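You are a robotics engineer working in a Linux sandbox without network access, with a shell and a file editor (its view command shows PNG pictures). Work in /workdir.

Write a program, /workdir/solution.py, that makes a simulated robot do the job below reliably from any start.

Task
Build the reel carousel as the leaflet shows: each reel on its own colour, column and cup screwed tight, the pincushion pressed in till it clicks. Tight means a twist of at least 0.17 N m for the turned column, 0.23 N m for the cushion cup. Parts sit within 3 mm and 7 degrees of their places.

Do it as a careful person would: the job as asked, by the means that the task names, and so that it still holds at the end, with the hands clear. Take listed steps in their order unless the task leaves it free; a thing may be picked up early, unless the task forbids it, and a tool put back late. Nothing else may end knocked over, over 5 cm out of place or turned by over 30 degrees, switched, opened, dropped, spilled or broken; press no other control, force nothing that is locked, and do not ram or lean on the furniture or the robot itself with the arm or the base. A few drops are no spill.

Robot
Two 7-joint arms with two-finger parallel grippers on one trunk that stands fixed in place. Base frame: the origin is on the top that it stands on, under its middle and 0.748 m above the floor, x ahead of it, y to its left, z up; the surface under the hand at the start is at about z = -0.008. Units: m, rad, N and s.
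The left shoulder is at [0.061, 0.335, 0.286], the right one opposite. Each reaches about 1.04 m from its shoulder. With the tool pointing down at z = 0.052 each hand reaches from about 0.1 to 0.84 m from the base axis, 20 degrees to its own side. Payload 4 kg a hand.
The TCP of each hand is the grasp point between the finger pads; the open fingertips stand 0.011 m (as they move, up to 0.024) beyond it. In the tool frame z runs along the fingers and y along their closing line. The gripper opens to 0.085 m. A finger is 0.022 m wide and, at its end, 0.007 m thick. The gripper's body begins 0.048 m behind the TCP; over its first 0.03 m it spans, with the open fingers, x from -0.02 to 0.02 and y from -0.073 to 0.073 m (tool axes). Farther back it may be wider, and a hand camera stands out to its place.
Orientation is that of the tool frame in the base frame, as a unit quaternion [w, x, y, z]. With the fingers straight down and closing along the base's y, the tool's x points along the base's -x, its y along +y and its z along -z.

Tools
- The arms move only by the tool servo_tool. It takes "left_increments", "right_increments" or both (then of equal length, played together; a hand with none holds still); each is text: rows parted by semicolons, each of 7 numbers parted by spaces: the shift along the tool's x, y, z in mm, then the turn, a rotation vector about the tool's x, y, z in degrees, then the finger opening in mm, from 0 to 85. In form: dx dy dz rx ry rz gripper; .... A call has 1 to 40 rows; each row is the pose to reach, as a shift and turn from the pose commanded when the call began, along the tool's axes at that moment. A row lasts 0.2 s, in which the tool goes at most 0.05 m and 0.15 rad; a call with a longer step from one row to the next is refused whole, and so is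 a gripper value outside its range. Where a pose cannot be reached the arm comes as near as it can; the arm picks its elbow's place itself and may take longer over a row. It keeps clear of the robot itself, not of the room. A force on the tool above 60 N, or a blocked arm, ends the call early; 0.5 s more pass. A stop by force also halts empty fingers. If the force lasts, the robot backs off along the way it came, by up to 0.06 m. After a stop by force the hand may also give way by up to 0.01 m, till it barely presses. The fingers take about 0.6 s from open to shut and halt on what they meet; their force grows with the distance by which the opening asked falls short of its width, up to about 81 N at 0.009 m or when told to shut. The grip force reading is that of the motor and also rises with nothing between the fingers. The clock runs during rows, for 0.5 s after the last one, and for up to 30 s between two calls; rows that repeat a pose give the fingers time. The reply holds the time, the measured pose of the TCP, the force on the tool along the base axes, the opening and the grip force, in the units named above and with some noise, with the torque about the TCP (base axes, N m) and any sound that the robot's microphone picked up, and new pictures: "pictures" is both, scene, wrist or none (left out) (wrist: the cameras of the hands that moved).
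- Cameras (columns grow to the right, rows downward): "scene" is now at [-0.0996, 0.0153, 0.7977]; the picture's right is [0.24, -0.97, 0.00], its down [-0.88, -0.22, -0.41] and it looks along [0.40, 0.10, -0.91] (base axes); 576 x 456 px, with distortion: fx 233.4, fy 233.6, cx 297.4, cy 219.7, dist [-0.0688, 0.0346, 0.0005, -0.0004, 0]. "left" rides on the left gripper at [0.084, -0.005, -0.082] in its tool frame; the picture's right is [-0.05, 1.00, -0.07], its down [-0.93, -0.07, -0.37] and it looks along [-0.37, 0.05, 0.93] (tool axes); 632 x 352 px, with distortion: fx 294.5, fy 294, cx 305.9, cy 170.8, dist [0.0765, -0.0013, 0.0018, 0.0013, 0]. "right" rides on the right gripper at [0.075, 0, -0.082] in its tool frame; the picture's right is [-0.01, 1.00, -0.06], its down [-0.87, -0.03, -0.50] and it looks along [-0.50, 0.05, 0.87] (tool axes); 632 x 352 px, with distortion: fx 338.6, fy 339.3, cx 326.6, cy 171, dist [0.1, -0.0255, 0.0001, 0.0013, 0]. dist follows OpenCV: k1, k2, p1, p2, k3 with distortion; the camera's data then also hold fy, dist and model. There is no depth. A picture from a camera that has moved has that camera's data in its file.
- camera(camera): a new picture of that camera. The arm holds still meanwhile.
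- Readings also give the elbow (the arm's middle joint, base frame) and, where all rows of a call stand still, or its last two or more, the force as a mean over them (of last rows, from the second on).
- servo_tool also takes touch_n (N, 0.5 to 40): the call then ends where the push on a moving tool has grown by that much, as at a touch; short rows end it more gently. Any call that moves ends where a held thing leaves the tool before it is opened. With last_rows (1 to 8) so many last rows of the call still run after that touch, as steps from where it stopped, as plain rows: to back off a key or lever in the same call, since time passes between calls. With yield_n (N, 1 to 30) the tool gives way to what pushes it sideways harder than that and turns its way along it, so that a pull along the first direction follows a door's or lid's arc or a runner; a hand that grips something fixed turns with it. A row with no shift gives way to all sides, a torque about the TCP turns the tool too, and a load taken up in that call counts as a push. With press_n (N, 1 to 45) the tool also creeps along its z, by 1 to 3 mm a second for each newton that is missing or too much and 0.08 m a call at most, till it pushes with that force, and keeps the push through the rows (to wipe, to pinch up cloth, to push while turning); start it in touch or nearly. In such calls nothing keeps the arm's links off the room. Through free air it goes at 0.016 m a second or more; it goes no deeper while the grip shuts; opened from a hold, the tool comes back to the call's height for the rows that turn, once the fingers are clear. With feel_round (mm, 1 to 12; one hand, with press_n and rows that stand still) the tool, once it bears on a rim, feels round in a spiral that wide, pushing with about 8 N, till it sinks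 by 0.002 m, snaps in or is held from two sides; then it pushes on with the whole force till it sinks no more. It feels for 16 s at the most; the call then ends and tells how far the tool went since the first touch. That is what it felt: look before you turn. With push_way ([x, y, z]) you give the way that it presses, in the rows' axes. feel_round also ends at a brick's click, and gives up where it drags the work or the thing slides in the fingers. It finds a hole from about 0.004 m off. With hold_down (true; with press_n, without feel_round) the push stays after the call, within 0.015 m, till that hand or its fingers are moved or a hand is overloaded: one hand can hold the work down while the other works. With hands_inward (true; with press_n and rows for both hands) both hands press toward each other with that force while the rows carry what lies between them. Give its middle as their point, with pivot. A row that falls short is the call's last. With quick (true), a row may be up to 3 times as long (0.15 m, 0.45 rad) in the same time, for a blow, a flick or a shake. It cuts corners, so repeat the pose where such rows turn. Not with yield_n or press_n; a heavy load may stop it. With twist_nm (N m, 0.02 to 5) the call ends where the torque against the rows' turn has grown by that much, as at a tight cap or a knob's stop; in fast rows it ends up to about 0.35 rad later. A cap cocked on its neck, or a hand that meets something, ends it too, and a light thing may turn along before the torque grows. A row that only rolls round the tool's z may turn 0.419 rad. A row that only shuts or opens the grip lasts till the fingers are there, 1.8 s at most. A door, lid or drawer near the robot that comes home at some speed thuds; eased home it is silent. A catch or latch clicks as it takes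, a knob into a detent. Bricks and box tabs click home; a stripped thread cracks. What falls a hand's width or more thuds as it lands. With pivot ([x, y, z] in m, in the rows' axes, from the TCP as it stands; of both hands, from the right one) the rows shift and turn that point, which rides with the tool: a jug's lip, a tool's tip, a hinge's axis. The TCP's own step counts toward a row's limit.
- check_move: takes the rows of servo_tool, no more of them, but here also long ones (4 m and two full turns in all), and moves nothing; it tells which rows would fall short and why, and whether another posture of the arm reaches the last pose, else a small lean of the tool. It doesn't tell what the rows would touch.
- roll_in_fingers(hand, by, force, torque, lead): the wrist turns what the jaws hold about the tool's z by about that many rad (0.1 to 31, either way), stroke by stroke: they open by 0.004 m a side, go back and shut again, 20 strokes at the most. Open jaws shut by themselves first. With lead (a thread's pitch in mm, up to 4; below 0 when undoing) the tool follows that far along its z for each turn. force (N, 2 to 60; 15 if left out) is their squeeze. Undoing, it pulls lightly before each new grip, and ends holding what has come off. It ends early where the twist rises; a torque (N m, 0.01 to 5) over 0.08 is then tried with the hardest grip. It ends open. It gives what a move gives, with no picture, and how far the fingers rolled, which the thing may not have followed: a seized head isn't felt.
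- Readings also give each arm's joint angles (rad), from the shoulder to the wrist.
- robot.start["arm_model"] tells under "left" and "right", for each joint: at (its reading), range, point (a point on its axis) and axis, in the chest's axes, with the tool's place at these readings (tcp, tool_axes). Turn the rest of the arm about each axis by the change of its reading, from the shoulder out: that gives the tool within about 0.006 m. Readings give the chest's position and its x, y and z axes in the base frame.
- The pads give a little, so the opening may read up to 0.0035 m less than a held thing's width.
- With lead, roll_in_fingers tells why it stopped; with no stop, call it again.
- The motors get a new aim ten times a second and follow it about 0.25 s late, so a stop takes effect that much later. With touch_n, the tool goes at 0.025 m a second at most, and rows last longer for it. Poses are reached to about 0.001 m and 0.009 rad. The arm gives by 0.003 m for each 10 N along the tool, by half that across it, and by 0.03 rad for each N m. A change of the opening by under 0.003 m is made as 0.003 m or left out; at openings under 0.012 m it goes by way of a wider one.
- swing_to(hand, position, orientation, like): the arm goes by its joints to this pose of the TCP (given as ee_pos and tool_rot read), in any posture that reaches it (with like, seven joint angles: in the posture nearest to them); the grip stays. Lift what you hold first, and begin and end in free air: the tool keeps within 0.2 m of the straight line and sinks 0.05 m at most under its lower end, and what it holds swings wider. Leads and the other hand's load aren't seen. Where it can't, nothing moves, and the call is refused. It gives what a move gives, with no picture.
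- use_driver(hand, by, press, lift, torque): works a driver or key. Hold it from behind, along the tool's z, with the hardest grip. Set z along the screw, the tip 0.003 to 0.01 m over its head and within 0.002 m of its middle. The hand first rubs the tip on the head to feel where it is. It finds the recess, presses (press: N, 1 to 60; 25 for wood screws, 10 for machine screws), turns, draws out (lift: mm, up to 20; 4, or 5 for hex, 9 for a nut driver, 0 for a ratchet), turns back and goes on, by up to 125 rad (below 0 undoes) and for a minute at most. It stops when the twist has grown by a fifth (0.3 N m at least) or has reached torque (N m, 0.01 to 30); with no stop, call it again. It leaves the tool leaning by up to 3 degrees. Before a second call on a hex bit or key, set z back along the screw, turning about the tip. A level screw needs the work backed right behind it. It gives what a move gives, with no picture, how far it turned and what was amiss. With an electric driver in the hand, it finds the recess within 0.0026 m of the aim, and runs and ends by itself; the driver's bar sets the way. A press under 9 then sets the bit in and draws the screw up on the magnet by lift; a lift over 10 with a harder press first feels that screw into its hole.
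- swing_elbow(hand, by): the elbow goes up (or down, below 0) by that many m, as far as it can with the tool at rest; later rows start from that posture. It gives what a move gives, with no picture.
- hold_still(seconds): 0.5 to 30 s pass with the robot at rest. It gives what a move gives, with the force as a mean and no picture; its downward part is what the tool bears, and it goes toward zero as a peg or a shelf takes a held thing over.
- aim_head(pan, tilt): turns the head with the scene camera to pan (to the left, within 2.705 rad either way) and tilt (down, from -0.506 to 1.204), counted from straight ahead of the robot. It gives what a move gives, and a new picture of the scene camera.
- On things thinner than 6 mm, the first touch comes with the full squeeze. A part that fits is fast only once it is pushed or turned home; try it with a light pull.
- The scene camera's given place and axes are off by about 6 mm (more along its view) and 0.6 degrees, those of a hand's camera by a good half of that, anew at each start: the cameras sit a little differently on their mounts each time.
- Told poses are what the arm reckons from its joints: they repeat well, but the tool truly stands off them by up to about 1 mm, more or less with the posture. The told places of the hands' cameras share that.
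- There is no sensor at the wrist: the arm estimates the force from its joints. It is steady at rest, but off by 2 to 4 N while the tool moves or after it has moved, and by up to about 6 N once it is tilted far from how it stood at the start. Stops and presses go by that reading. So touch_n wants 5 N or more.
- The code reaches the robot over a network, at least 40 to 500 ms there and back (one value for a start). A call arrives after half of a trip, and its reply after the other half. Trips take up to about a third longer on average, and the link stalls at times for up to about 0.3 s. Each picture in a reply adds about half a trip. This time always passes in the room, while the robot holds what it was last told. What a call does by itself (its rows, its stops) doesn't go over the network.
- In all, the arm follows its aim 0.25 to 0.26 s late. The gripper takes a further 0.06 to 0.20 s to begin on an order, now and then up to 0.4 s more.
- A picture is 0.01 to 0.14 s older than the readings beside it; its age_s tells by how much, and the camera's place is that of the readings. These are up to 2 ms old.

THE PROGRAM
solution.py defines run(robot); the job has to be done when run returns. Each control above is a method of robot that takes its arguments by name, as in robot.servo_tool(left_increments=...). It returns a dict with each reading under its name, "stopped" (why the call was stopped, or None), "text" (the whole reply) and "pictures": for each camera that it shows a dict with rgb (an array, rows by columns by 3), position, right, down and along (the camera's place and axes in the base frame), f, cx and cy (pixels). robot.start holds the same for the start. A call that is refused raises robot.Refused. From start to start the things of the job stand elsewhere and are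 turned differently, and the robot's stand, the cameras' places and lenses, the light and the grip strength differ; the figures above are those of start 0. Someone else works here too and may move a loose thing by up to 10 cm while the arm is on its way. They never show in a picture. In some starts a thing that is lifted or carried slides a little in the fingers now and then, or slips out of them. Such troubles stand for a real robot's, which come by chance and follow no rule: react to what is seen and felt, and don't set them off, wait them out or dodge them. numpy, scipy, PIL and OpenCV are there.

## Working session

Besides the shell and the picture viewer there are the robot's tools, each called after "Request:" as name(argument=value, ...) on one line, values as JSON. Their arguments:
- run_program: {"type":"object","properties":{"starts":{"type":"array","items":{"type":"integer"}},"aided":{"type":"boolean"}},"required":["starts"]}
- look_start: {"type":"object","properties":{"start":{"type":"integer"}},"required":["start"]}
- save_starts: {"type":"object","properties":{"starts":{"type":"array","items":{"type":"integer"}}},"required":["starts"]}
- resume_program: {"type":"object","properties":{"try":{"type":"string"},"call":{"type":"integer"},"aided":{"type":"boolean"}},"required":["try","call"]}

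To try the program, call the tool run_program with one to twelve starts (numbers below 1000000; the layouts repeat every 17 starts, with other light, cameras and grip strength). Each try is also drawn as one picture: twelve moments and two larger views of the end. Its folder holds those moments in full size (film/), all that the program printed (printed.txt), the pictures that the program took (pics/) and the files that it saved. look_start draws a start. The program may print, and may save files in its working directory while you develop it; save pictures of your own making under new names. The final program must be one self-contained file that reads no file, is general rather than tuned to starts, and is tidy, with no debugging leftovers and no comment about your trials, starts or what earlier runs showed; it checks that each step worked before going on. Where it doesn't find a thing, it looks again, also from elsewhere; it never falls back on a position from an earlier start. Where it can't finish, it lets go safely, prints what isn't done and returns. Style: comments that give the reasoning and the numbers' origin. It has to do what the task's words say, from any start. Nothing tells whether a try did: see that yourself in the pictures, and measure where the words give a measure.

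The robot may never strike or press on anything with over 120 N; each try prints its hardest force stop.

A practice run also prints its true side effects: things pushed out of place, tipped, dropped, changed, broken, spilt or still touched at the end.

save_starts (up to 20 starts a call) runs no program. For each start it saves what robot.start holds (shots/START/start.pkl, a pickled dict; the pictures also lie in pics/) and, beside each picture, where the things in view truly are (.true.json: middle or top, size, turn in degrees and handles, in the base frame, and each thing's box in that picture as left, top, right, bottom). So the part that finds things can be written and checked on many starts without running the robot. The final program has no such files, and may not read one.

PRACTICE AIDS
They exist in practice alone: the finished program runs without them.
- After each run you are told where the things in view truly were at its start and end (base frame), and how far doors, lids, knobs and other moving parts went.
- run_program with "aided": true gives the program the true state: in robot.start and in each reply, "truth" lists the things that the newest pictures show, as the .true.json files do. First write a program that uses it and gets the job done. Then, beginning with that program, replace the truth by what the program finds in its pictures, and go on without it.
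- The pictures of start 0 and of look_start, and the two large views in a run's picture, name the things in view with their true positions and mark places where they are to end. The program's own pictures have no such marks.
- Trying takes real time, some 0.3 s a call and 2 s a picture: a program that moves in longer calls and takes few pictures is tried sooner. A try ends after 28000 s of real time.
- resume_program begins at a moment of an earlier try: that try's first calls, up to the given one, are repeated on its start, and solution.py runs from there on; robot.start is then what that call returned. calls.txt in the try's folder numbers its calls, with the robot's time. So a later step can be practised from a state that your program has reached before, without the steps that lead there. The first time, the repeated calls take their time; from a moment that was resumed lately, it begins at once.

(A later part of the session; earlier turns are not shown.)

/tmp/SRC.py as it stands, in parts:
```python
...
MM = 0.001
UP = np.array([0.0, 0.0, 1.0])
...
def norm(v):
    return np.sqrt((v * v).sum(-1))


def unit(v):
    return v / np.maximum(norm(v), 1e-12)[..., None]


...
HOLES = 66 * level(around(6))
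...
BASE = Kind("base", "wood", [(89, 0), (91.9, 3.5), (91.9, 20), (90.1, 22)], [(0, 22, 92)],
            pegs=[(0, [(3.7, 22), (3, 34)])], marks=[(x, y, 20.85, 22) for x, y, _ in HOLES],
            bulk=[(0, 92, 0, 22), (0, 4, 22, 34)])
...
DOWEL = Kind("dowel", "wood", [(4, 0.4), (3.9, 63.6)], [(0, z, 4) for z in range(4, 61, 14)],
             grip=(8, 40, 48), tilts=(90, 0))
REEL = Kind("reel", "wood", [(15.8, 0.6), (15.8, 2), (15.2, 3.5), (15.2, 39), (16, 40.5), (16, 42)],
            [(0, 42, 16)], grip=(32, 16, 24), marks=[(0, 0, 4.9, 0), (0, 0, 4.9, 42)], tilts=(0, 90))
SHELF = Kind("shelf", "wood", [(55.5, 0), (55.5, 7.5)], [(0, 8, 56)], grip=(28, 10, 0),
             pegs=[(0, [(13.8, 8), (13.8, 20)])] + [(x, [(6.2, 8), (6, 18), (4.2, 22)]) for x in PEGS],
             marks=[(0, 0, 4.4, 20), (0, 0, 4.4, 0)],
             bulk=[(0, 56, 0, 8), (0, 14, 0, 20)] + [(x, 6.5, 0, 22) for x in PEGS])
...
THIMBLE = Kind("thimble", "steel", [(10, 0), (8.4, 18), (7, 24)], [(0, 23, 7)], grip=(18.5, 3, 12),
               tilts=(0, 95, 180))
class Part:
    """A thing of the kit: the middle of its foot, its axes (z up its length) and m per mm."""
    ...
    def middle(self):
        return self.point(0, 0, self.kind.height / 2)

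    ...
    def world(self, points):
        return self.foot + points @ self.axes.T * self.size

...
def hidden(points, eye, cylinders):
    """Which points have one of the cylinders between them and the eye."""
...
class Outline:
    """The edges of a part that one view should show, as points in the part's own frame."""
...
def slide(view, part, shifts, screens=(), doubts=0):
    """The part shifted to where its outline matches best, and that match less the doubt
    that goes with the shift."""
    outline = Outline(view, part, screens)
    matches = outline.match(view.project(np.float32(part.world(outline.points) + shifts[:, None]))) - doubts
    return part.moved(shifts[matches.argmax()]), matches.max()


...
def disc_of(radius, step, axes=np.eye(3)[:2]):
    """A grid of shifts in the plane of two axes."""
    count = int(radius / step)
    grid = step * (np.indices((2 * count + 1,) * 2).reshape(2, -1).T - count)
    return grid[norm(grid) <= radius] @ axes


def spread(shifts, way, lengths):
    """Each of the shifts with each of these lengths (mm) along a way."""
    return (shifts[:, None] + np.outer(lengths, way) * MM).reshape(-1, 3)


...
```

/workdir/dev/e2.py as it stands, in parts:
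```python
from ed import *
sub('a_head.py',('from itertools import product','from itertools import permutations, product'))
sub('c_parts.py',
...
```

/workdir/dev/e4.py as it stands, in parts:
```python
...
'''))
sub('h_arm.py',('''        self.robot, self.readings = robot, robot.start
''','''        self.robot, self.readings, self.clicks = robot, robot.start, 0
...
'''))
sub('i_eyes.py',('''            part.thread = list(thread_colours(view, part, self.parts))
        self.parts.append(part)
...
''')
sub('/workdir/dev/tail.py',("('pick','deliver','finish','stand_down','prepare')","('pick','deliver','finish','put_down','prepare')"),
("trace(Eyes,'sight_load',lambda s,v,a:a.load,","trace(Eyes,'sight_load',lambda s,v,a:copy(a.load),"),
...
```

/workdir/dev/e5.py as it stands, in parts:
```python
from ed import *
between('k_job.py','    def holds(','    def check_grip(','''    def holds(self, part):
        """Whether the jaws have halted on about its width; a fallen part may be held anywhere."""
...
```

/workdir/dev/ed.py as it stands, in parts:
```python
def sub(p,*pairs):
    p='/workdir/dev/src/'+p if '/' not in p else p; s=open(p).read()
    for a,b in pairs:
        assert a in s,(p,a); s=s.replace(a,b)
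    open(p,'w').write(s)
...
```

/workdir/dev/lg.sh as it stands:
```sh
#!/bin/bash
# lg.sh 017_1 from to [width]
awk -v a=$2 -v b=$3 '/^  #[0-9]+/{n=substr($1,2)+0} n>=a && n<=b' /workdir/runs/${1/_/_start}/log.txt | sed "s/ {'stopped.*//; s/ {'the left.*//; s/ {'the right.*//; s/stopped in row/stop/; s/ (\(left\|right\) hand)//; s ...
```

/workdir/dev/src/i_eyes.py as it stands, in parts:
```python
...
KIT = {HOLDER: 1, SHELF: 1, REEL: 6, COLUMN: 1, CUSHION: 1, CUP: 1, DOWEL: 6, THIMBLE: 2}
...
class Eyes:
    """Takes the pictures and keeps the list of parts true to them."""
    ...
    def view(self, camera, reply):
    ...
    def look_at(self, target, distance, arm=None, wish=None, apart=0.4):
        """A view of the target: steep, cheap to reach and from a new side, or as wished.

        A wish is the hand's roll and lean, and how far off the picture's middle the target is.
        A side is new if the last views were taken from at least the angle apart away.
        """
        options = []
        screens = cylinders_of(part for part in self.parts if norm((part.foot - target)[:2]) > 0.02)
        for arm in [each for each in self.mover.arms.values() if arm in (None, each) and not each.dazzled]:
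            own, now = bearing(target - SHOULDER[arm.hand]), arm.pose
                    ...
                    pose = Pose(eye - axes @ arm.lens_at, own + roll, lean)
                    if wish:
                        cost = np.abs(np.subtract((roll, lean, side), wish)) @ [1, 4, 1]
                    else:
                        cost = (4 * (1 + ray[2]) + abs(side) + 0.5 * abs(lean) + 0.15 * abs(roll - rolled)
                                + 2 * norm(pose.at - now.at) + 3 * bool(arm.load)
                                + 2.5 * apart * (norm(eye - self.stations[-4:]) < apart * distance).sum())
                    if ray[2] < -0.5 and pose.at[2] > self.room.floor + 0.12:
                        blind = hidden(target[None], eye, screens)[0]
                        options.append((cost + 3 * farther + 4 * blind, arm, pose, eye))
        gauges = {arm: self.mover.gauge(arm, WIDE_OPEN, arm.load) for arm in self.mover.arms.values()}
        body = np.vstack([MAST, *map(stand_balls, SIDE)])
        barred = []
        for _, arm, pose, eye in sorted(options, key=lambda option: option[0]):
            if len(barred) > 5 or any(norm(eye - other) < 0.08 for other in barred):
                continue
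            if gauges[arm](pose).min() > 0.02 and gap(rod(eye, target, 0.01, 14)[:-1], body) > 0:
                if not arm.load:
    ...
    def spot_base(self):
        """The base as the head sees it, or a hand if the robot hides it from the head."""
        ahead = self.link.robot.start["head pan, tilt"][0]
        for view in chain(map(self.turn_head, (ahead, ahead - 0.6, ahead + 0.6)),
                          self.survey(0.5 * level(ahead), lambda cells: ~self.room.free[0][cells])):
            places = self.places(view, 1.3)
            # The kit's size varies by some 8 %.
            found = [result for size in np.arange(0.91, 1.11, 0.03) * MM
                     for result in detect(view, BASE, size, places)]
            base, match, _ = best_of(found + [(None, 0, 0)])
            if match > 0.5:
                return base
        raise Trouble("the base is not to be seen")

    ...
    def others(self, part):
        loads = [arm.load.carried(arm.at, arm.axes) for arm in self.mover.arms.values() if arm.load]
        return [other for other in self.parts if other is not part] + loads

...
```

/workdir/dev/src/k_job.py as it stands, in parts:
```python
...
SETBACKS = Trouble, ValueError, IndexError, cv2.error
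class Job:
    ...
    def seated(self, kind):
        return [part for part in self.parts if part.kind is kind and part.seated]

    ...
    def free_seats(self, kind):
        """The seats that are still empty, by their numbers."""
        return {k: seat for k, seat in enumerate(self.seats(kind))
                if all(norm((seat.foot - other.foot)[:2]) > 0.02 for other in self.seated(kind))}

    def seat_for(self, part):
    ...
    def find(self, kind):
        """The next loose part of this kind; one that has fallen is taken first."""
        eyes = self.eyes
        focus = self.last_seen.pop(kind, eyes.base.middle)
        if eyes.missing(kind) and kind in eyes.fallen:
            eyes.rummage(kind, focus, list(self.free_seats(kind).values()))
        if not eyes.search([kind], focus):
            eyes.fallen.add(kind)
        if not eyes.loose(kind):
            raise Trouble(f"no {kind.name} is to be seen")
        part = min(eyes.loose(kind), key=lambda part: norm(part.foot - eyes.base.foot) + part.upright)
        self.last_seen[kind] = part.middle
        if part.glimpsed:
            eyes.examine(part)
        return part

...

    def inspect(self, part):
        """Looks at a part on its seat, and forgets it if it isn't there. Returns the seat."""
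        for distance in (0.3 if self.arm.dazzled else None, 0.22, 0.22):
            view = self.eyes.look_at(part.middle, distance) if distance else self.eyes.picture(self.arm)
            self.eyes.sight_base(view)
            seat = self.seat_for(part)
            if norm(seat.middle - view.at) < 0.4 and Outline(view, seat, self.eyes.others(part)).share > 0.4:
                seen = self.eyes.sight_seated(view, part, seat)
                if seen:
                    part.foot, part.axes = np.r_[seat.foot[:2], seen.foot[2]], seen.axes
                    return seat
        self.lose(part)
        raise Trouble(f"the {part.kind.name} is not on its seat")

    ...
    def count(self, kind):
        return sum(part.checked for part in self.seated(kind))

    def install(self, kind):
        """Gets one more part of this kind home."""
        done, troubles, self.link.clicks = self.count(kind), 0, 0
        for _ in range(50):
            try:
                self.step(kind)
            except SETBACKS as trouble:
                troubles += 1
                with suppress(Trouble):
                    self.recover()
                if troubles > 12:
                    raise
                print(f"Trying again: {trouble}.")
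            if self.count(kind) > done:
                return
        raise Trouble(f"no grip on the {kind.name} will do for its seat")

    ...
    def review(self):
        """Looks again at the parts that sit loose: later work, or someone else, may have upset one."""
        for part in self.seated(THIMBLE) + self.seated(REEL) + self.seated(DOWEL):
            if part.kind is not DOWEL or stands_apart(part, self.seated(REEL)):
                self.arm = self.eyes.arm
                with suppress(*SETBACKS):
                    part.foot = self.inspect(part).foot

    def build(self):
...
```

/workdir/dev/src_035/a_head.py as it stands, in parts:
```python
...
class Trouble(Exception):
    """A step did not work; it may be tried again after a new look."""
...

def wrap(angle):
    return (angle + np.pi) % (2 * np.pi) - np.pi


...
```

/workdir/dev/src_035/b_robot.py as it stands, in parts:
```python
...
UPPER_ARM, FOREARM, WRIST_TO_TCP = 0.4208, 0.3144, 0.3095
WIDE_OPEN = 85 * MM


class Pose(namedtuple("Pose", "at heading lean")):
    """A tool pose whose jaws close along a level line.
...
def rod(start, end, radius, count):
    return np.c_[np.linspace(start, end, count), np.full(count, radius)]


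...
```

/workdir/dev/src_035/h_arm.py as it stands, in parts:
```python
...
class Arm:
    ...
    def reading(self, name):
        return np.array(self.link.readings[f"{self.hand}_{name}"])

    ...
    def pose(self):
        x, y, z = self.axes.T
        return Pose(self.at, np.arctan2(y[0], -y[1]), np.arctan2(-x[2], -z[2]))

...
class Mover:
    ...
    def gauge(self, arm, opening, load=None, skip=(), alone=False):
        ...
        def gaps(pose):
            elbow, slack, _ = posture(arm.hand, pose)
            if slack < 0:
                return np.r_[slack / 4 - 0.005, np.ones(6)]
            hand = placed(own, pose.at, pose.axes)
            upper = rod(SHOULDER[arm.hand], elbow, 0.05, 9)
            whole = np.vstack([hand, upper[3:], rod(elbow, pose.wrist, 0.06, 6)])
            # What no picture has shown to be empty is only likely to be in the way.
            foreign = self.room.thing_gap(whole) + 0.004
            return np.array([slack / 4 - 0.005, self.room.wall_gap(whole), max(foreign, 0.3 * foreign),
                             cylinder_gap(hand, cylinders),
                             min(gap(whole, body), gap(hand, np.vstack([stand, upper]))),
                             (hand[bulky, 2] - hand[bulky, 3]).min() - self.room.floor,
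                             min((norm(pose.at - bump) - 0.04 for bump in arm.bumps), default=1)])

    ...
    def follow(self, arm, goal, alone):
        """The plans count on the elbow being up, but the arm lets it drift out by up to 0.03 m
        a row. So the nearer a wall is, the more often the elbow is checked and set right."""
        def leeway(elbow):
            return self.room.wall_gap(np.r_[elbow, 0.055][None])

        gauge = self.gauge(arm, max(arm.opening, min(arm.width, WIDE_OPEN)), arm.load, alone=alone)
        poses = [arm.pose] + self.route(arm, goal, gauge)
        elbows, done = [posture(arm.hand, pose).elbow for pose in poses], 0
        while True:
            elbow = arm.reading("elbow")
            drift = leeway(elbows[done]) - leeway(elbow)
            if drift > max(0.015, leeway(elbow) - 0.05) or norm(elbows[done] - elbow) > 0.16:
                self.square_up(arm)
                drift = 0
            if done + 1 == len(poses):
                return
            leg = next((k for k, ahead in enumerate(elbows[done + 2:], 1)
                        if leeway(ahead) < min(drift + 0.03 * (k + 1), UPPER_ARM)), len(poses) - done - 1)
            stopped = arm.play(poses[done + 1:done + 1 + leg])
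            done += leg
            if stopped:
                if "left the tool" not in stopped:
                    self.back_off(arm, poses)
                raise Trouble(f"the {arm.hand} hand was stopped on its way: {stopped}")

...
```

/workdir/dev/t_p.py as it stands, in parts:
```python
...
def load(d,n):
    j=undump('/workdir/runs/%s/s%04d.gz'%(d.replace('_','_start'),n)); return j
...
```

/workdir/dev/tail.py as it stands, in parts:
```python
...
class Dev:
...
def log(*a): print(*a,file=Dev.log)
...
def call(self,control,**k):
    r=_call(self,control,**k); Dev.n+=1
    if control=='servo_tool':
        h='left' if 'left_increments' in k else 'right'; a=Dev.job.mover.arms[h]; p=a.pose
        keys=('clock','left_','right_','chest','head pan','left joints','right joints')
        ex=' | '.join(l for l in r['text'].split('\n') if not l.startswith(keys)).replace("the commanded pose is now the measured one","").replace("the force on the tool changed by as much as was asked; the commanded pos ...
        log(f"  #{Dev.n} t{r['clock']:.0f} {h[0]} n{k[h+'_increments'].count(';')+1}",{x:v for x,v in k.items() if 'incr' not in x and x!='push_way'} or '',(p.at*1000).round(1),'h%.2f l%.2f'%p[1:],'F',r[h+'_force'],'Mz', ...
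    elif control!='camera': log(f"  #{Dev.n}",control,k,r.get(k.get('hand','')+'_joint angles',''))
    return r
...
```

View /workdir/dev/a.png

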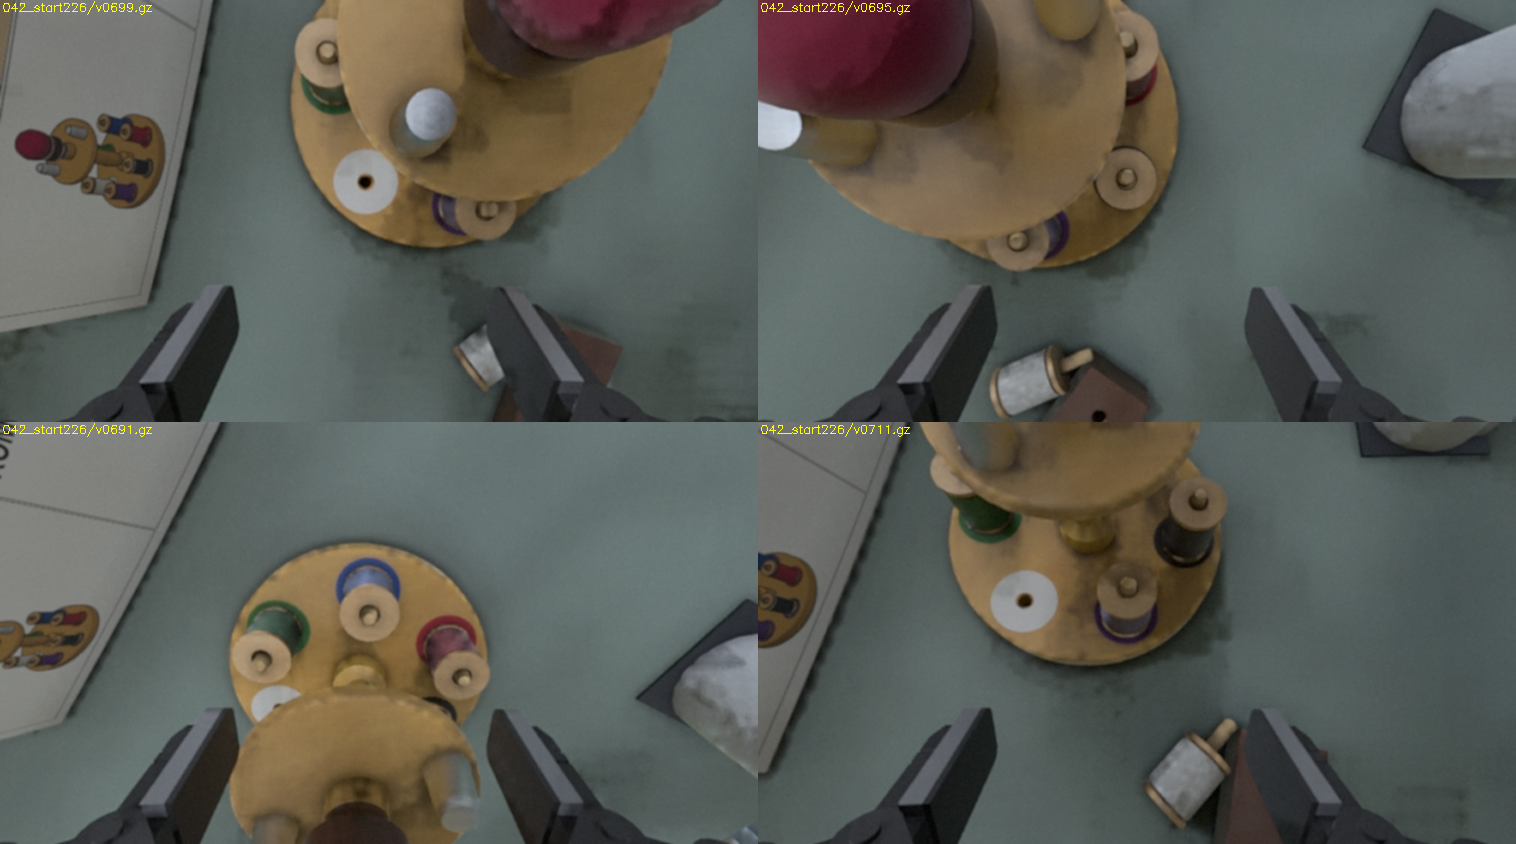

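```bash
cd /workdir/dev; cat lib.py; cat > t_pres.py <<'EOF'
from lib import *
import glob,sys
rows=[]
for d in sorted(glob.glob('/workdir/runs/035_*')):
    if '226' in d: continue
    for f in sorted(glob.glob(d+'/v*.gz'))[14:]:
        v,parts=loadv(f)[:2]
        base=[p for p in parts if p.kind is BASE]
        if not base: continue
        base=base[0]
        for foot in base.world(HOLES+22*UP):
            seat=Part(REEL,foot,base.axes,base.size)
            there=[p for p in parts if p.kind is REEL and norm(p.foot-foot)<.02]
            dow=[p for p in parts if p.kind is DOWEL and norm((p.foot-foot)[:2])<.02]
            sc=[p for p in parts if p not in there]
            if v.lens.get('load') or norm(seat.middle-v.at)>.4: continue
            sh=Outline(v,seat,sc).share
            if sh<.4: continue
            s=spread(disc_of(0.002, MM), UP, range(-2, 30)); a,m=slide(v,seat,s,sc,0.12*(s[:,2]>2.5*MM))
            rows.append((bool(there),np.degrees(np.arccos(unit(v.at-seat.middle)[2])),sh,m,norm(seat.middle-v.at)))
R=np.array(rows); np.save('pres.npy',R)
for t in (0,1):
    for lo,hi in ((0,7),(7,14),(14,20),(20,30),(30,45),(45,90)):
        for a,b in((.4,.6),(.6,1.1)):
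            m=R[(R[:,0]==t)&(R[:,1]>=lo)&(R[:,1]<hi)&(R[:,2]>=a)&(R[:,2]<b),3]
            if len(m): print(t,lo,hi,a,len(m),np.percentile(m,[0,2,50,98,100]).round(2))
EOF
```

```text
import glob,pickle,sys,time
from PIL import Image
exec(compile(''.join(open(f).read() for f in sorted(glob.glob('/workdir/dev/src/*.py'))),'/tmp/SRC.py','exec'))
open('/tmp/SRC.py','w').write(''.join(open(f).read() for f in sorted(glob.glob('/workdir/dev/src/*.py'))))
np.set_printoptions(precision=2,suppress=True,linewidth=200)
KN={'carousel base':BASE,'reel dowel':DOWEL,'cotton reel':REEL,'thimble shelf':SHELF,'steel thimble':THIMBLE,'turned column':COLUMN,'cushion cup':CUP,'pincushion':CUSHION,'dowel holder':HOLDER}
class FL:
    def __init__(s,r): s.readings=r
def mkview(f,tints=None,corr=np.zeros(6)):
    p=pickle.load(open(f,'rb')); cam=p['cam']; v=View(p,corr); v.p=p; v.file=f; v.cam=cam
    for h in SIDE:
        a=Arm(FL(p['state']),h)
        if h==cam: v.cover_fingers(a.at,a.axes,min(a.width,.085),0.004); v.cover_balls(stand_balls(cam))
        else: v.cover_balls(a.balls())
    v.cover_balls(MAST)
    if tints is not None:
        v.find_table(tints.get(cam)); tints.setdefault(cam,v.table_tint)
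    return v
def tparts(truth,size):
    out=[]
    for t in truth:
        for k,kind in KN.items():
            if k in t['name']:
                R=turn_z(np.radians(t['yaw']))@turn_y(np.radians(t['tilt'])); h=kind.bulk[:,3].max()
                p=Part(kind,np.array(t['centre'])-R[:,2]*h/2*size,R,size); p.name=t['name']; out.append(p)
    return out
def tsize(d):
    T=pickle.load(open(d+'/truth.pkl','rb')).values()
    return [t for t in T if t['name']=='carousel base'][0]['size'][0]/184
def draw(v,parts,k=3,crop=True,pad=12,screens=(),col=(255,0,255),text=None,out=None):
    P=[Outline(v,p,screens).pixels for p in parts]; A=np.vstack(P+[np.zeros((0,2))])
    if crop and len(A): lo=np.maximum(A.min(0)-pad,0).astype(int); hi=(A.max(0)+pad).astype(int)
    else: lo=np.zeros(2,int); hi=np.array([v.width,v.height])
    a=v.lens['rgb'][lo[1]:hi[1],lo[0]:hi[0]]
    if out: k=out/max(a.shape[:2])
    a=cv2.resize(np.ascontiguousarray(a),None,fx=k,fy=k,interpolation=cv2.INTER_CUBIC)
    for q in (A-lo+0.5)*k-0.5: cv2.circle(a,tuple(np.int32(q*16)),12,col,-1,cv2.LINE_AA,4)
    if text: cv2.putText(a,text,(2,11),0,0.4,(255,255,0))
    return a
def mont(ims,cols,out='/workdir/dev/a.png'):
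    H=max(a.shape[0] for a in ims);W=max(a.shape[1] for a in ims);R=(len(ims)+cols-1)//cols
    M=np.zeros((R*H,cols*W,3),np.uint8)
    for i,a in enumerate(ims): M[i//cols*H:i//cols*H+a.shape[0],i%cols*W:i%cols*W+a.shape[1]]=a
    Image.fromarray(M).save(out)
DIRS=['/workdir/runs/009_start1']+['/workdir/runs/010_start%d'%i for i in(3,4,5,7,9,11,12,15,16)]
import gzip
KBN={k.name:k for k in list(globals().values()) if isinstance(k,Kind)}
def up(t):
    p=Part(KBN[t[0]],*t[1:4]); p.seated=t[4]; return p
def lv(f):
    p=pickle.load(gzip.open(f,'rb')); cam=p['cam']; v=View(p,p['corr']); v.p=p; v.cam=cam; v.file=f
    B=[MAST]
    for h in SIDE:
        a=Arm.__new__(Arm); a.link=FL(p['state']); a.hand=h
        if h==cam: v.arm=a
        B.append(stand_balls(cam) if h==cam else a.balls())
    v.cover_balls(np.vstack(B))
    if cam in SIDE: a=v.arm; v.cover_fingers(a.at,a.axes,min(a.width,.085),0.0015)
    v.find_table(p['tint']); v.parts=[up(t) for t in p['parts']]; v.load=p['load'] and up(p['load'])
    return v
def undump(f):
    G=globals()
    class U(pickle.Unpickler):
        def persistent_load(s,k): return G[k]
    n,j=U(gzip.open(f,'rb')).load(); j.room.cells=Room().cells; j.room.rebuild(); return j
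def show(v,k=1.0,lines=True):
    a=v.lens['rgb'].copy(); a=np.uint8(255*(a/255.)**0.8)
    if lines: a[cv2.morphologyEx(v.clear,cv2.MORPH_GRADIENT,np.ones((2,2)))>0]=(255,255,0)
    a=cv2.resize(a,None,fx=k,fy=k,interpolation=cv2.INTER_CUBIC); L=v.parts+([v.load] if v.load else [])
    for p in L if lines else []:
        for q in (Outline(v,p,[o for o in L if o is not p]).pixels+0.5)*k-0.5: cv2.circle(a,tuple(np.int32(q*16)),10,(0,255,255) if p is v.load else (255,0,255),-1,cv2.LINE_AA,4)
    cv2.putText(a,'/'.join(v.file.split('/')[-2:]),(2,11),0,0.4,(255,255,0)); return a
def views_of(d,lo=0,hi=9999,hands=True):
    """views with final calibration"""
    d='/workdir/runs/'+d.replace('_','_start'); j=undump(sorted(glob.glob(d+'/s*.gz'))[1 if glob.glob(d+'/s0000.gz') else 0])
    for f in sorted(glob.glob(d+'/v*.gz')):
        if lo<=int(f[-7:-3])<=hi:
            v=lv(f); v.n=int(f[-7:-3]); v.job=j
            if v.cam=='scene':
                if hands: continue
            else: v.correct(j.mover.arms[v.cam].correction)
            yield v
def truth0(d):
    T={}
    for f in sorted(glob.glob('/workdir/runs/'+d.replace('_','_start')+'/v00[0-5]*.gz')):
        for t in pickle.load(gzip.open(f))['truth'] or []: T[(t['name'],tuple(np.round(t['centre'],2)))]=t
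    return list(T.values())
```

```bash
cd /workdir/dev; sed -i "s/v,parts=loadv(f)\[:2\]/v=lv(f); parts=v.parts/" t_pres.py; OMP_NUM_THREADS=1 python3 t_pres.py
```

```text
0 0 7 0.6 23 [0.15 0.22 0.54 0.93 0.94]
0 7 14 0.4 4 [0.05 0.06 0.11 0.11 0.12]
0 7 14 0.6 49 [0.03 0.08 0.22 0.64 0.76]
0 14 20 0.4 4 [0.12 0.12 0.15 0.21 0.22]
0 14 20 0.6 65 [-0.01  0.05  0.17  0.39  0.41]
0 20 30 0.4 9 [-0.06 -0.06  0.01  0.21  0.21]
0 20 30 0.6 158 [-0.13 -0.11  0.03  0.38  0.52]
0 30 45 0.4 38 [-0.09 -0.08  0.04  0.38  0.4 ]
0 30 45 0.6 241 [-0.16 -0.13  0.02  0.2   0.31]
0 45 90 0.4 62 [-0.03 -0.02  0.12  0.32  0.32]
0 45 90 0.6 126 [-0.08 -0.04  0.05  0.26  0.44]
1 0 7 0.4 4 [0.61 0.62 0.82 0.84 0.84]
1 0 7 0.6 21 [0.28 0.5  0.93 0.95 0.95]
1 7 14 0.4 1 [0.83 0.83 0.83 0.83 0.83]
1 7 14 0.6 64 [0.32 0.39 0.87 0.94 0.94]
1 14 20 0.4 15 [0.66 0.67 0.81 0.89 0.9 ]
1 14 20 0.6 65 [-0.01  0.44  0.83  0.89  0.91]
1 20 30 0.4 22 [0.21 0.21 0.76 0.86 0.86]
1 20 30 0.6 121 [0.29 0.58 0.8  0.89 0.91]
1 30 45 0.4 21 [0.66 0.66 0.77 0.87 0.88]
1 30 45 0.6 63 [0.52 0.61 0.8  0.87 0.89]
1 45 90 0.4 14 [0.64 0.65 0.8  0.86 0.86]
1 45 90 0.6 36 [0.59 0.61 0.76 0.85 0.86]
```

```bash
cd /workdir/dev; cat > e1.py <<'EOF'
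from ed import *
sub('i_eyes.py',
('''                        blind = hidden(target[None], eye, screens)[0]
''','''                        blind = ray[2] < -0.96 or hidden(target[None], eye, screens)[0]
'''),
('''steep, cheap to reach and from a new side, or as wished.''','''steep but not plumb, easily reached and from a new side, or as wished.'''))
sub('k_job.py',
('''            if norm(seat.middle - view.at) < 0.4 and Outline(view, seat, self.eyes.others(part)).share > 0.4:
''','''            # From within 14 degrees of plumb, a bare disc with its hole has the outline of a reel.
            if part.kind is REEL and unit(view.at - seat.middle)[2] > 0.97:
                continue
            if norm(view.at - seat.middle) < 0.4 and Outline(view, seat, self.eyes.others(part)).share > 0.4:
'''))
EOF
python3 e1.py; cd ..; dev/mk.sh runs/035_start226/s0682.gz
```

```text
(no output)
```

Request:
resume_program(try="035_start226", call=682, aided=true)

```text
start 226: the program ran to its end; ended at 2895 s after 773 calls; force stops 0; side effects: none; picture: runs/043_start226/film.png
truly, at the start (base frame, m): carousel base middle [0.337, -0.203, 0.016], turned -90.0 degrees; reel dowel middle [0.269, 0.177, 0.038], turned 25.0 degrees; reel dowel middle [0.259, 0.136, 0.038], turned -35.0 degrees; blue cotton reel middle [0.358, -0.368, 0.02], turned 100.0 degrees; reel dowel middle [0.249, 0.095, 0.038], turned -55.0 degrees; green cotton reel middle [0.186, -0.129, 0.02], turned 45.0 degrees; reel dowel middle [0.239, 0.053, 0.038], turned -20.0 degrees; white cotton reel middle [0.231, -0.392, 0.02], turned -89.0 degrees; reel dowel middle [0.229, 0.012, 0.038], turned -124.0 degrees; purple cotton reel middle [0.062, -0.52, 0.02], turned 112.0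 degrees; reel dowel middle [0.219, -0.029, 0.038], turned 84.0 degrees; black cotton reel middle [0.159, -0.194, 0.02], turned -75.0 degrees; thimble shelf middle [0.367, 0.003, 0.009], turned 18.0 degrees; steel thimble middle [0.075, -0.243, 0.01], turned -147.0 degrees; steel thimble middle [0.358, -0.566, 0.01], turned -65.0 degrees; turned column middle [0.45, 0.214, 0.016], turned 91.0 degrees
truly, at the end (base frame, m): carousel base middle [0.335, -0.202, 0.016], turned -127.0 degrees; red cotton reel middle [0.292, -0.256, 0.043], turned -81.0 degrees; reel dowel middle [0.266, -0.193, 0.038], turned -11.0 degrees; green cotton reel middle [0.405, -0.211, 0.043], turned 131.0 degrees; white cotton reel middle [0.274, -0.032, 0.014], turned -45.0 degrees; reel dowel middle [0.265, -0.041, 0.013], turned -45.0 degrees; purple cotton reel middle [0.308, -0.136, 0.043], turned -83.0 degrees; black cotton reel middle [0.265, -0.192, 0.043], turned -32.0 degrees; thimble shelf middle [0.336, -0.202, 0.134], turned 59.0 degrees; steel thimble middle [0.312, -0.24, 0.143], turned 55.0 degrees; steel thimble middle [0.358, -0.164, 0.143], turned -19.0 degrees; turned column middle [0.335, -0.202, 0.087], turned 57.0 degrees; cushion cup middle [0.335, -0.202, 0.157], turned -175.0 degrees; red pincushion middle [0.335, -0.202, 0.182], turned -6.0 degrees; mill tower middle [0.116, -0.713, 0.056], turned -75.0 degrees; sail cross middle [0.319, -0.707, 0.041], turned -114.0 degrees
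```

```bash
cd /workdir; dev/lg.sh 043_226 0 9999 150 | grep -v -E "^  #[0-9]+ |swing_to|^  base|^  seated"
```

```text
== review #682 t1115
   presence thimble m0.93 dz2 share0.40  err[ 0.6 -0.8  0.5] tilt0 steel
   presence thimble m0.72 dz0 share0.70  err[ 0.9 -1.1  0.5] tilt0 steel
   presence reel m0.81 dz2 share0.97  err[ 0.8 -0.8  0.7] tilt0 blue
   presence reel m0.82 dz1 share0.97  err[ 1.2 -1.9  0.7] tilt0 black
   presence reel m0.07 dz-2 share0.97  err[-27.3  64.5   0.7] tilt0 green
   presence reel m0.07 dz-2 share0.97  err[-27.1  64.5   0.7] tilt0 green
   presence reel m0.82 dz-1 share0.97  err[ 1.5 -1.5  0.7] tilt0 red
   presence reel m0.81 dz2 share0.97  err[ 0.7 -2.6  0.7] tilt0 purple
   presence reel m0.72 dz2 share0.50  err[ 0.3 -0.5  0.7] tilt0 green
   presence dowel m-0.00 dz0 share0.71  err[-26.9  62.9  -0.9] tilt0 reel
   presence dowel m0.12 dz-2 share0.72  err[-27.   63.4  -0.9] tilt0 reel
   presence dowel m0.06 dz-2 share0.71  err[-27.2  63.7  -0.9] tilt0 reel
== pick #725 t1170 dowel
  tri dowel[ 343. -234.   66.] err[-21.8  32.7  28.1] tilt0 reel 0.27
  tri dowel[ 339. -220.  140.] err[-25.5  46.9 102.1] tilt0 reel 0.15
  tri dowel[ 341. -240.   80.] err[-24.4  26.8  41.5] tilt0 reel 0.28
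  tri dowel[ 389. -163.   49.] err[-18.7  48.   11.4] tilt0 reel 0.82
  tri dowel[ 428. -242.   25.]axis[-0.1 -0.8  0.6] err[ 20.  -30.6 -13. ] tilt0 reel 0.20
  tri dowel[ 391. -167.   59.] err[-16.9  43.7  20.6] tilt0 reel 0.79
  rummage dowel [ 383. -260.   38.] ['dowel[ 389. -163.   52.] err[-18.7  48.   14.1] tilt0 reel'] cpu50.3
  grasp dowel[ 389. -163.   52.] right h-1.10 l1.05 cpu7.0
  notice + [] - ['dowel holder[245.  74.  11.]'] cpu0.1
!! TROUBLE #739 in confirm: the dowel is not where it was
Trying again: the dowel is not where it was.
== pick #740 t1241 dowel
  tri dowel[ 423. -153.   22.] err[ 18.   57.2 -16.5] tilt0 reel 0.39
  tri dowel[ 432. -187.   37.]axis[-0.   0.7  0.7] err[27.2 23.  -1.4] tilt0 reel 0.36
  tri dowel[ 361. -191.   45.] err[-44.1  19.2   7.1] tilt0 reel 0.36
  tri dowel[ 380. -142.   36.] err[-24.5  67.6  -2.2] tilt0 reel 0.67
  tri dowel[ 356. -178.   51.] err[-49.3  31.8  12.7] tilt0 reel 0.37
  tri dowel[ 352. -168.   62.] err[ 43.5 -30.6  23.8] tilt0 reel 0.55
  rummage dowel [ 389. -163.   52.] ['dowel[ 380. -142.   36.] err[-24.5  67.6  -2.2] tilt0 reel'] cpu51.8
  grasp dowel[ 380. -142.   36.] right h1.36 l0.36 cpu6.7
!! TROUBLE #749 in confirm: the dowel is not where it was
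Trying again: the dowel is not where it was.
== pick #750 t1308 dowel
  tri dowel[ 391. -124.   41.] err[83.4 13.3  3.4] tilt0 reel 0.22
  tri dowel[ 385. -178.   88.] err[-20.3  31.7  50.4] tilt0 reel 0.26
  tri dowel[ 383. -195.   51.] err[-22.2  14.9  12.9] tilt0 reel 0.10
  tri dowel[ 379. -179.   80.] err[-25.9  30.8  41.7] tilt0 reel 0.23
  tri dowel[ 396. -126.   26.] err[ -8.9  84.  -12.4] tilt0 reel 0.28
  tri dowel[ 431. -184.   31.] err[25.9 26.  -6.6] tilt0 reel 0.40
  rummage dowel [ 380. -142.   36.] [] cpu47.7
  notice + ['reel[277. -30.  15.]axis[-0.7 -0.7  0. ] err[2.9 2.2 1.1] tilt90 white'] - [] cpu0.7
!! TROUBLE #827 in pick: no dowel is to be seen
Trying again: no dowel is to be seen.
== pick #827 t1473 dowel
  tri dowel[ 251. -166.   33.]axis[0.4 0.6 0.7] err[-15.4  26.9  -4.9] tilt0 reel 0.20
  tri dowel[251. -75.  49.] err[-14.4 -34.   35.6] tilt90 reel 0.24
  tri dowel[ 395. -130.   47.] err[-10.5  80.3   8.9] tilt0 reel 0.31
  tri dowel[ 300. -115.   26.] err[ 35.  -73.9  13.2] tilt90 reel 0.32
  tri dowel[ 393. -126.   32.] err[-11.7  84.   -6. ] tilt0 reel 0.33
  tri dowel[ 299. -115.   34.] err[ 33.5 -74.1  21.3] tilt90 reel 0.26
  rummage dowel [ 336. -201.   16.] [] cpu50.6
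!! TROUBLE #911 in pick: no dowel is to be seen
Trying again: no dowel is to be seen.
== pick #911 t1647 dowel
  tri dowel[268. -63.  36.]axis[0.7 0.  0.7] err[  2.7 -22.3  22.8] tilt90 reel 0.27
  tri dowel[ 396. -128.   26.]axis[-0.7  0.5  0.5] err[ 88.4   9.1 -11.8] tilt0 reel 0.29
  tri dowel[267. -64.  35.] err[  1.7 -22.9  22.3] tilt90 reel 0.28
  tri dowel[255. -63.  46.] err[-10.4 -21.7  33.2] tilt90 reel 0.36
  tri dowel[249. -71.  43.] err[-16.4 -29.9  30.4] tilt90 reel 0.26
  tri dowel[250. -66.  33.] err[-15.4 -24.8  19.7] tilt90 reel 0.59
  rummage dowel [ 336. -202.   16.] ['dowel[250. -66.  32.] err[-15.4 -24.8  18.7] tilt90 reel'] cpu52.3
  grasp dowel[250. -66.  32.] left h-1.15 l0.00 cpu7.2
!! TROUBLE #924 in confirm: the dowel is not where it was
Trying again: the dowel is not where it was.
== pick #925 t1717 dowel
  tri dowel[ 266. -128.   22.] err[-42.2   8.9 -16.1] tilt0 reel 0.38
  tri dowel[ 375. -111.   17.]axis[-0.8  0.5  0.3] err[ 66.6  25.8 -20.6] tilt0 reel 0.41
  tri dowel[ 228. -179.   42.] err[-37.6  14.2   4.1] tilt0 reel 0.32
  tri dowel[ 378. -112.   25.]axis[-0.7  0.5  0.5] err[ 70.4  24.5 -13. ] tilt0 reel 0.41
  tri dowel[ 233. -176.   27.] err[-33.1  17.  -11.5] tilt0 reel 0.43
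  tri dowel[ 303. -104.   17.]axis[-0.9  0.   0.5] err[ -4.6  32.8 -21.3] tilt0 reel 0.40
  rummage dowel [250. -66.  32.] [] cpu45.0
!! TROUBLE #1021 in pick: no dowel is to be seen
Trying again: no dowel is to be seen.
== pick #1021 t1885 dowel
  tri dowel[ 251. -164.   35.]axis[0.4 0.6 0.7] err[-14.6  29.1  -2.6] tilt0 reel 0.20
  tri dowel[250. -75.  49.] err[-14.6 -34.4  35.9] tilt90 reel 0.32
  tri dowel[ 424. -224.   48.] err[ 18.7 -13.8   9.9] tilt0 reel 0.15
  tri dowel[ 266. -271.   27.] err[-27.  -13.7 -11.2] tilt0 reel 0.31
  tri dowel[256. -75.  35.] err[ -8.6 -33.6  21.6] tilt90 reel 0.27
  tri dowel[253. -76.  40.] err[-12.3 -34.7  27.4] tilt90 reel 0.23
  rummage dowel [ 335. -203.   16.] [] cpu51.2
!! TROUBLE #1098 in pick: no dowel is to be seen
Trying again: no dowel is to be seen.
== pick #1098 t2048 dowel
  tri dowel[ 305. -111.   28.] err[-3.4 26.2 -9.9] tilt0 reel 0.22
  tri dowel[251. -75.  49.] err[-14.  -34.3  36.5] tilt90 reel 0.26
  tri dowel[ 262. -161.   66.] err[-31.   95.8  28. ] tilt0 reel 0.12
  tri dowel[ 274. -272.   25.]axis[-0.6  0.5  0.7] err[-19.  -15.  -12.7] tilt0 reel 0.20
  tri dowel[ 423. -178.   43.] err[17.6 31.7  4.8] tilt0 reel 0.17
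  tri dowel[ 246. -235.   40.] err[-47.2  21.6   1.6] tilt0 reel 0.23
  rummage dowel [ 336. -202.   16.] [] cpu47.7
!! TROUBLE #1176 in pick: no dowel is to be seen
Trying again: no dowel is to be seen.
== pick #1176 t2208 dowel
  tri dowel[ 251. -163.   36.] err[-15.1  30.2  -2. ] tilt0 reel 0.19
  tri dowel[249. -74.  42.] err[-16.2 -33.1  28.5] tilt90 reel 0.31
  tri dowel[ 275. -152.   96.] err[-18.  104.8  57.6] tilt0 reel 0.09
  tri dowel[ 261. -265.   25.] err[-31.7  -7.9 -13.4] tilt0 reel 0.37
  tri dowel[ 278. -128.  107.] err[ 12.9 -86.6  93.5] tilt90 reel 0.22
  tri dowel[ 267. -272.   25.] err[-25.6 -14.8 -12.6] tilt0 reel 0.36
  rummage dowel [ 336. -203.   16.] [] cpu50.2
!! TROUBLE #1250 in pick: no dowel is to be seen
Trying again: no dowel is to be seen.
== pick #1250 t2370 dowel
  tri dowel[ 308. -113.   31.]axis[-0.9 -0.1  0.5] err[-0.4 24.3 -6.7] tilt0 reel 0.20
  tri dowel[ 242. -181.   27.]axis[-0.2 -0.7  0.7] err[-24.3  11.8 -10.6] tilt0 reel 0.27
  tri dowel[261. -47.  48.] err[-3.5 -6.4 34.6] tilt90 reel 0.20
  tri dowel[ 266. -269.   33.] err[-27.  -12.3  -4.8] tilt0 reel 0.34
  tri dowel[254. -70.  27.] err[-11.1 -29.3  14.5] tilt90 reel 0.23
  tri dowel[ 264. -160.  141.] err[-29.3  97.4 102.9] tilt0 reel 0.21
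  rummage dowel [ 336. -203.   16.] [] cpu49.7
!! TROUBLE #1329 in pick: no dowel is to be seen
Trying again: no dowel is to be seen.
== pick #1329 t2543 dowel
  tri dowel[ 248. -170.   28.]axis[0.4 0.6 0.7] err[-18.4  22.5 -10.4] tilt0 reel 0.18
  tri dowel[251. -75.  49.] err[-14.3 -34.1  36. ] tilt90 reel 0.25
  tri dowel[266. -51.  58.] err[ 0.8 -9.9 45. ] tilt90 reel 0.30
  tri dowel[ 268. -266.   49.] err[-25.   -8.5  11.2] tilt0 reel 0.35
  tri dowel[ 279. -128.  107.] err[ 13.7 -86.9  93.7] tilt90 reel 0.27
  tri dowel[255. -79.  50.] err[-10.4 -38.3  36.9] tilt90 reel 0.22
  rummage dowel [ 336. -203.   16.] [] cpu52.1
  notice + [] - [] cpu0.2
  tri dowel[263. -53.  36.] err[ -2.  -12.   22.9] tilt90 reel 0.29
  tri dowel[271. -55.  31.]axis[0.8 0.3 0.5] err[  5.6 -14.1  18.3] tilt90 reel 0.29
!! TROUBLE #1354 in examine: two views of the dowel don't agree
Trying again: two views of the dowel don't agree.
== pick #1354 t2629 dowel
  tri dowel[ 236. -181.   17.]axis[-0.   0.9  0.5] err[-72.4 -44.  -21. ] tilt0 reel 0.30
  tri dowel[ 239. -166.   20.]axis[-0.5 -0.7  0.5] err[-68.6 -28.8 -18.3] tilt0 reel 0.35
  tri dowel[ 373. -115.   30.]axis[-0.8  0.3  0.6] err[65.3 21.7 -7.5] tilt0 reel 0.26
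  tri dowel[ 246. -139.   30.]axis[0.2 0.8 0.5] err[-20.4  54.1  -8.2] tilt0 reel 0.37
  tri dowel[ 319. -105.   25.] err[ 11.1  32.3 -12.7] tilt0 reel 0.35
  tri dowel[ 244. -146.   26.]axis[0.1 0.8 0.5] err[-22.2  46.6 -11.9] tilt0 reel 0.34
  rummage dowel [253. -55.  32.] [] cpu44.6
!! TROUBLE #1381 in pick: the left hand was stopped on its way: stop 4: the arm was blocked (upper arm on something outside); the commanded pose is no
Trying again: the left hand was stopped on its way: stop 4: the arm was blocked (upper arm on something outside); the commanded pose is now the measur
== pick #1381 t2724 dowel
  tri dowel[247. -72.  46.] err[-17.5 -30.8  32.7] tilt90 reel 0.30
  tri dowel[ 383. -119.   30.]axis[ 0.7 -0.5  0.5] err[75.2 18.1 -7.7] tilt0 reel 0.23
  tri dowel[ 241. -184.   43.] err[-25.    8.7   4.9] tilt0 reel 0.36
  tri dowel[ 427. -184.  100.] err[22.3 25.7 61.6] tilt0 reel 0.25
  tri dowel[ 308. -235.  108.] err[15.4 22.  70.5] tilt0 reel 0.14
  tri dowel[ 401. -192.  150.]axis[-0.4 -0.8  0.5] err[ -4.3  18.4 111.8] tilt0 reel 0.14
  rummage dowel [ 335. -203.   16.] [] cpu51.0
!! TROUBLE #1449 in pick: no dowel is to be seen
Giving up: no dowel is to be seen.
Not fitted: 1 x dowel, 1 x reel
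== END #1455 t2895 cpu731
```

```bash
cd /workdir; dev/lg.sh 043_226 1372 1384 250; grep -n -E "^  base" runs/043_start226/log.txt | awk '{ match($0,/\[[^]]*\]/); split(substr($0,RSTART+1,RLENGTH-2),a," "); if (a[1]^2+a[2]^2>4) print }' | cut -c1-140 | head
```

```text
  #1372 t2710 l n8  [261.9  52.5 251.4] h0.84 l-0.01 F [-0.6, 1.3, 1.4] w85.0/85 g0 e0.09 L0.20 q0.3,1.2,-0.3 
  #1373 t2713 l n11  [  88.9 -148.9  254. ] h-0.60 l-0.01 F [1.2, 1.1, -1.0] w85.0/85 g0 e0.08 L0.29 q0.5,0.7,-0.3 
  #1374 t2713 l n1  [  88.7 -147.6  252.2] h-0.59 l0.00 F [-0.9, 0.4, 0.1] w85.0/85 g0 e0.08 L0.29 q0.5,0.7,-0.3 
  #1375 picture left
  #1376 t2716 l n8  [ 362.5 -243.   249.9] h-0.02 l-0.34 F [-0.9, -0.1, -0.2] w85.0/85 g0 e0.11 L0.40 q0.9,0.9,-0.4 
  #1377 picture left
  #1378 t2719 l n7  [415.6  24.1 291.4] h0.10 l-0.07 F [-0.3, -1.5, -1.4] w85.0/85 g0 e0.10 L0.25 q0.5,0.9,-0.3 
  #1379 t2720 l n5  [343.4 187.6 318.5] h0.20 l0.11 F [0.2, -2.8, -0.3] w85.0/85 g0 e0.04 L0.13 q0.1,1.0,-0.2 
  #1380 t2723 l n4  [244.8 273.  338.5] h0.26 l0.27 F [0.5, 2.6, -0.7] w85.0/85 g0 e0.07 L0.02 q-0.2,0.9,0.0 the left upper arm leant on something, up to 53 N | hardest press of base, trunk or arm so far: 50 N | stops so far: 1 | stop 4: the arm was 
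  #1381 t2724 l n5  [296.7 238.1 330.7] h0.23 l0.20 F [-1.7, 2.1, -0.4] w85.0/85 g0 e0.01 L0.07 q-0.0,0.9,-0.1 hardest press of base, trunk or arm so far: 50 N | stops so far: 1
!! TROUBLE #1381 in pick: the left hand was stopped on its way: stop 4: the arm was blocked (upper arm on something outside); the commanded pose is now the measured one
Trying again: the left hand was stopped on its way: stop 4: the arm was blocked (upper arm on something outside); the commanded pose is now the measured one.
== pick #1381 t2724 dowel
  #1382 t2726 l n2  [326.2 187.5 303. ] h0.09 l0.05 F [-0.8, 1.3, 1.0] w85.0/85 g0 e0.01 L0.10 q0.0,0.8,-0.0 hardest press of base, trunk or arm so far: 50 N | stops so far: 1
  #1383 t2727 l n4  [348.3  59.6 246.7] h-0.18 l-0.26 F [-1.4, 1.5, 1.5] w85.0/85 g0 e0.03 L0.15 q0.2,0.7,0.1 hardest press of base, trunk or arm so far: 50 N | stops so far: 1
  #1384 t2729 l n7  [ 250.4 -140.6  163. ] h-0.59 l-0.70 F [-1.4, 1.5, -1.4] w85.0/85 g0 e0.14 L0.31 q0.6,0.9,0.4 hardest press of base, trunk or arm so far: 50 N | stops so far: 1
121:  base [-3.   1.5  0. ] dyaw0.002 yaw-7.2 share0.48 m0.94  err[0.9 0.5 0.2] tilt0 carousel
```

```bash
cd /workdir/dev; cat > t_mv.py <<'EOF'
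import glob,gzip,pickle,sys,numpy as np
last={}
for f in sorted(glob.glob('/workdir/runs/'+sys.argv[1].replace('_','_start')+'/v*.gz')):
    for t in pickle.load(gzip.open(f))['truth'] or []:
        if t['name'] in('carousel base','thimble shelf'):
            c=np.r_[np.array(t['centre'])*1000,t['yaw']]
            if t['name'] in last and abs(c-last[t['name']][1]).max()>1.2: print(last[t['name']][0],f[-7:-3],t['name'],(c-last[t['name']][1]).round(1))
            last[t['name']]=f[-7:-3],c
EOF
python3 t_mv.py 043_226
```

```text
0732 0739 thimble shelf [0. 0. 0. 5.]
0739 0743 carousel base [-3.  1.  0.  0.]
0739 0743 thimble shelf [-3.  1.  0.  1.]
```

```bash
cd /workdir/dev; cat > e1.py <<'EOF'
from ed import *
sub('a_head.py',
('''def wrap(angle):''','''class NotFound(Trouble):
    """A search of the whole table was in vain."""


def wrap(angle):'''))
sub('b_robot.py',('''WIDE_OPEN = 85 * MM
''','''WIDE_OPEN = 85 * MM
# At the elbow the two links lie side by side, so a ball round it has this radius.
ELBOW = 0.075
'''))
sub('h_arm.py',
('''rod(elbow, pose.wrist, 0.06, 6)])''','''rod(elbow, pose.wrist, 0.06, 6), np.r_[elbow, ELBOW]])'''),
('''np.r_[elbow, 0.055][None]''','''np.r_[elbow, ELBOW][None]'''),
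('''            drift = leeway(elbows[done]) - leeway(elbow)
            if drift > max(0.015, leeway(elbow) - 0.05) or''','''            drift = max(leeway(elbows[done]) - leeway(elbow), 0)
            if drift > max(0.015, leeway(elbow) - 0.04) or'''))
sub('i_eyes.py',('''                return base
        raise Trouble("the base is not to be seen")''','''                return base
        raise NotFound("the base is not to be seen")'''))
sub('k_job.py',
('''raise Trouble(f"no {kind.name} is to be seen")''','''raise NotFound(f"no {kind.name} is to be seen")'''),
('''                troubles += 1
''','''                troubles += 4 if isinstance(trouble, NotFound) else 1
'''),
('''    def inspect(self, part):''','''    def inspect(self, part, nearest=0.22):'''),
('''(0.3 if self.arm.dazzled else None, 0.22, 0.22)''','''(0.3 if self.arm.dazzled else None, nearest, nearest)'''),
('''                with suppress(*SETBACKS):
                    part.foot = self.inspect(part).foot
''','''                # With the camera this far off, the fingers pass well over the pincushion.
                with suppress(*SETBACKS):
                    part.foot = self.inspect(part, 0.36 - (part.middle[2] - self.room.floor)).foot
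'''))
sub('/workdir/dev/tail.py',("a.reading('elbow'),.055]","a.reading('elbow'),ELBOW]"))
EOF
python3 e1.py; cat > x12.py <<'EOF'
# a reel (and at odd starts its dowel) is left on the table but taken for seated
_install=Job.install
def install(self,kind):
    if kind in (DOWEL,REEL) and not self.seated(SHELF):
        both=int(self.link.robot.start['pictures']['left']['rgb'].sum())%3==0
        if kind is DOWEL and both and self.count(kind)==5:
            k,seat=next(iter(self.free_seats(kind).items())); seat.checked=True; self.parts.append(seat); Dev.k=k; Dev.d=self.eyes.loose(DOWEL)[0]; KIT[DOWEL]=6; log('!! SKIP dowel',k); return
        if kind is REEL and self.count(kind)==(0 if both else 5):
            free=self.free_seats(kind); k=Dev.k if both else next(iter(free)); seat=free[k]
            r=[r for r in self.eyes.loose(REEL) if norm(self.seat_for(r).foot-seat.foot)<.01][0]
            seat.checked=True; self.parts.append(seat); Dev.r=r; log('!! SKIP reel',k); return
    _install(self,kind)
Job.install=install
_loose=Eyes.loose
def loose(self,*kinds):
    late=sum(p.kind is THIMBLE and p.checked for p in self.parts)==2
    return [p for p in _loose(self,*kinds) if late or p is not getattr(Dev,'r',None)]
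Eyes.loose=loose
EOF
cd ..; dev/mk.sh - dev/x12.py; cd dev; OMP_NUM_THREADS=1 timeout 550 python3 t_k.py "range(17)" "[0]" 2>&1 | tail -20 | cut -c1-200; python3 -c "print([(s,s%17) for s in range(234,256)])"
```

```text
0 | 0 | 10 | tight-1 dowel[0.19 0.44] y0
1 | 0 | 12
2 | 0 | 10 | tight-5 dowel[0.2  0.46] y0
3 | 0 | 11 | tight-3 dowel[0.1 0.2] y0
4 | 0 | 14 | slow1s/[] | down cup
5 | 0 | 11
6 | 0 | 11
7 | 0 | 12 | tight-4 dowel[0.1 0.7] y0
8 | 0 | 12 | tight-0 cup[ 0.24 -0.23] y0
9 | 0 | 10
10 | 0 | 12 | tight-1 dowel[0.2  0.48] y0 | tight-3 dowel[0.2  0.52] y0
11 | 0 | 23 | slow1s/[(3, 14)] | tight-2 dowel[0.2  0.41] y0 | tight-1 dowel[0.2  0.37] y0 | tight-5 dowel[0.2  0.45] y0 | down cup
12 | 0 | 7
13 | 0 | 14 | down column | FAIL thimble[0.63 0.23] y0: there is no room to handle the thimble
14 | 0 | 11
15 | 0 | 14 | down cup
16 | 0 | 10
[(234, 13), (235, 14), (236, 15), (237, 16), (238, 0), (239, 1), (240, 2), (241, 3), (242, 4), (243, 5), (244, 6), (245, 7), (246, 8), (247, 9), (248, 10), (249, 11), (250, 12), (251, 13), (252, 14), (253, 15), (254, 16), (255, 0)]
```

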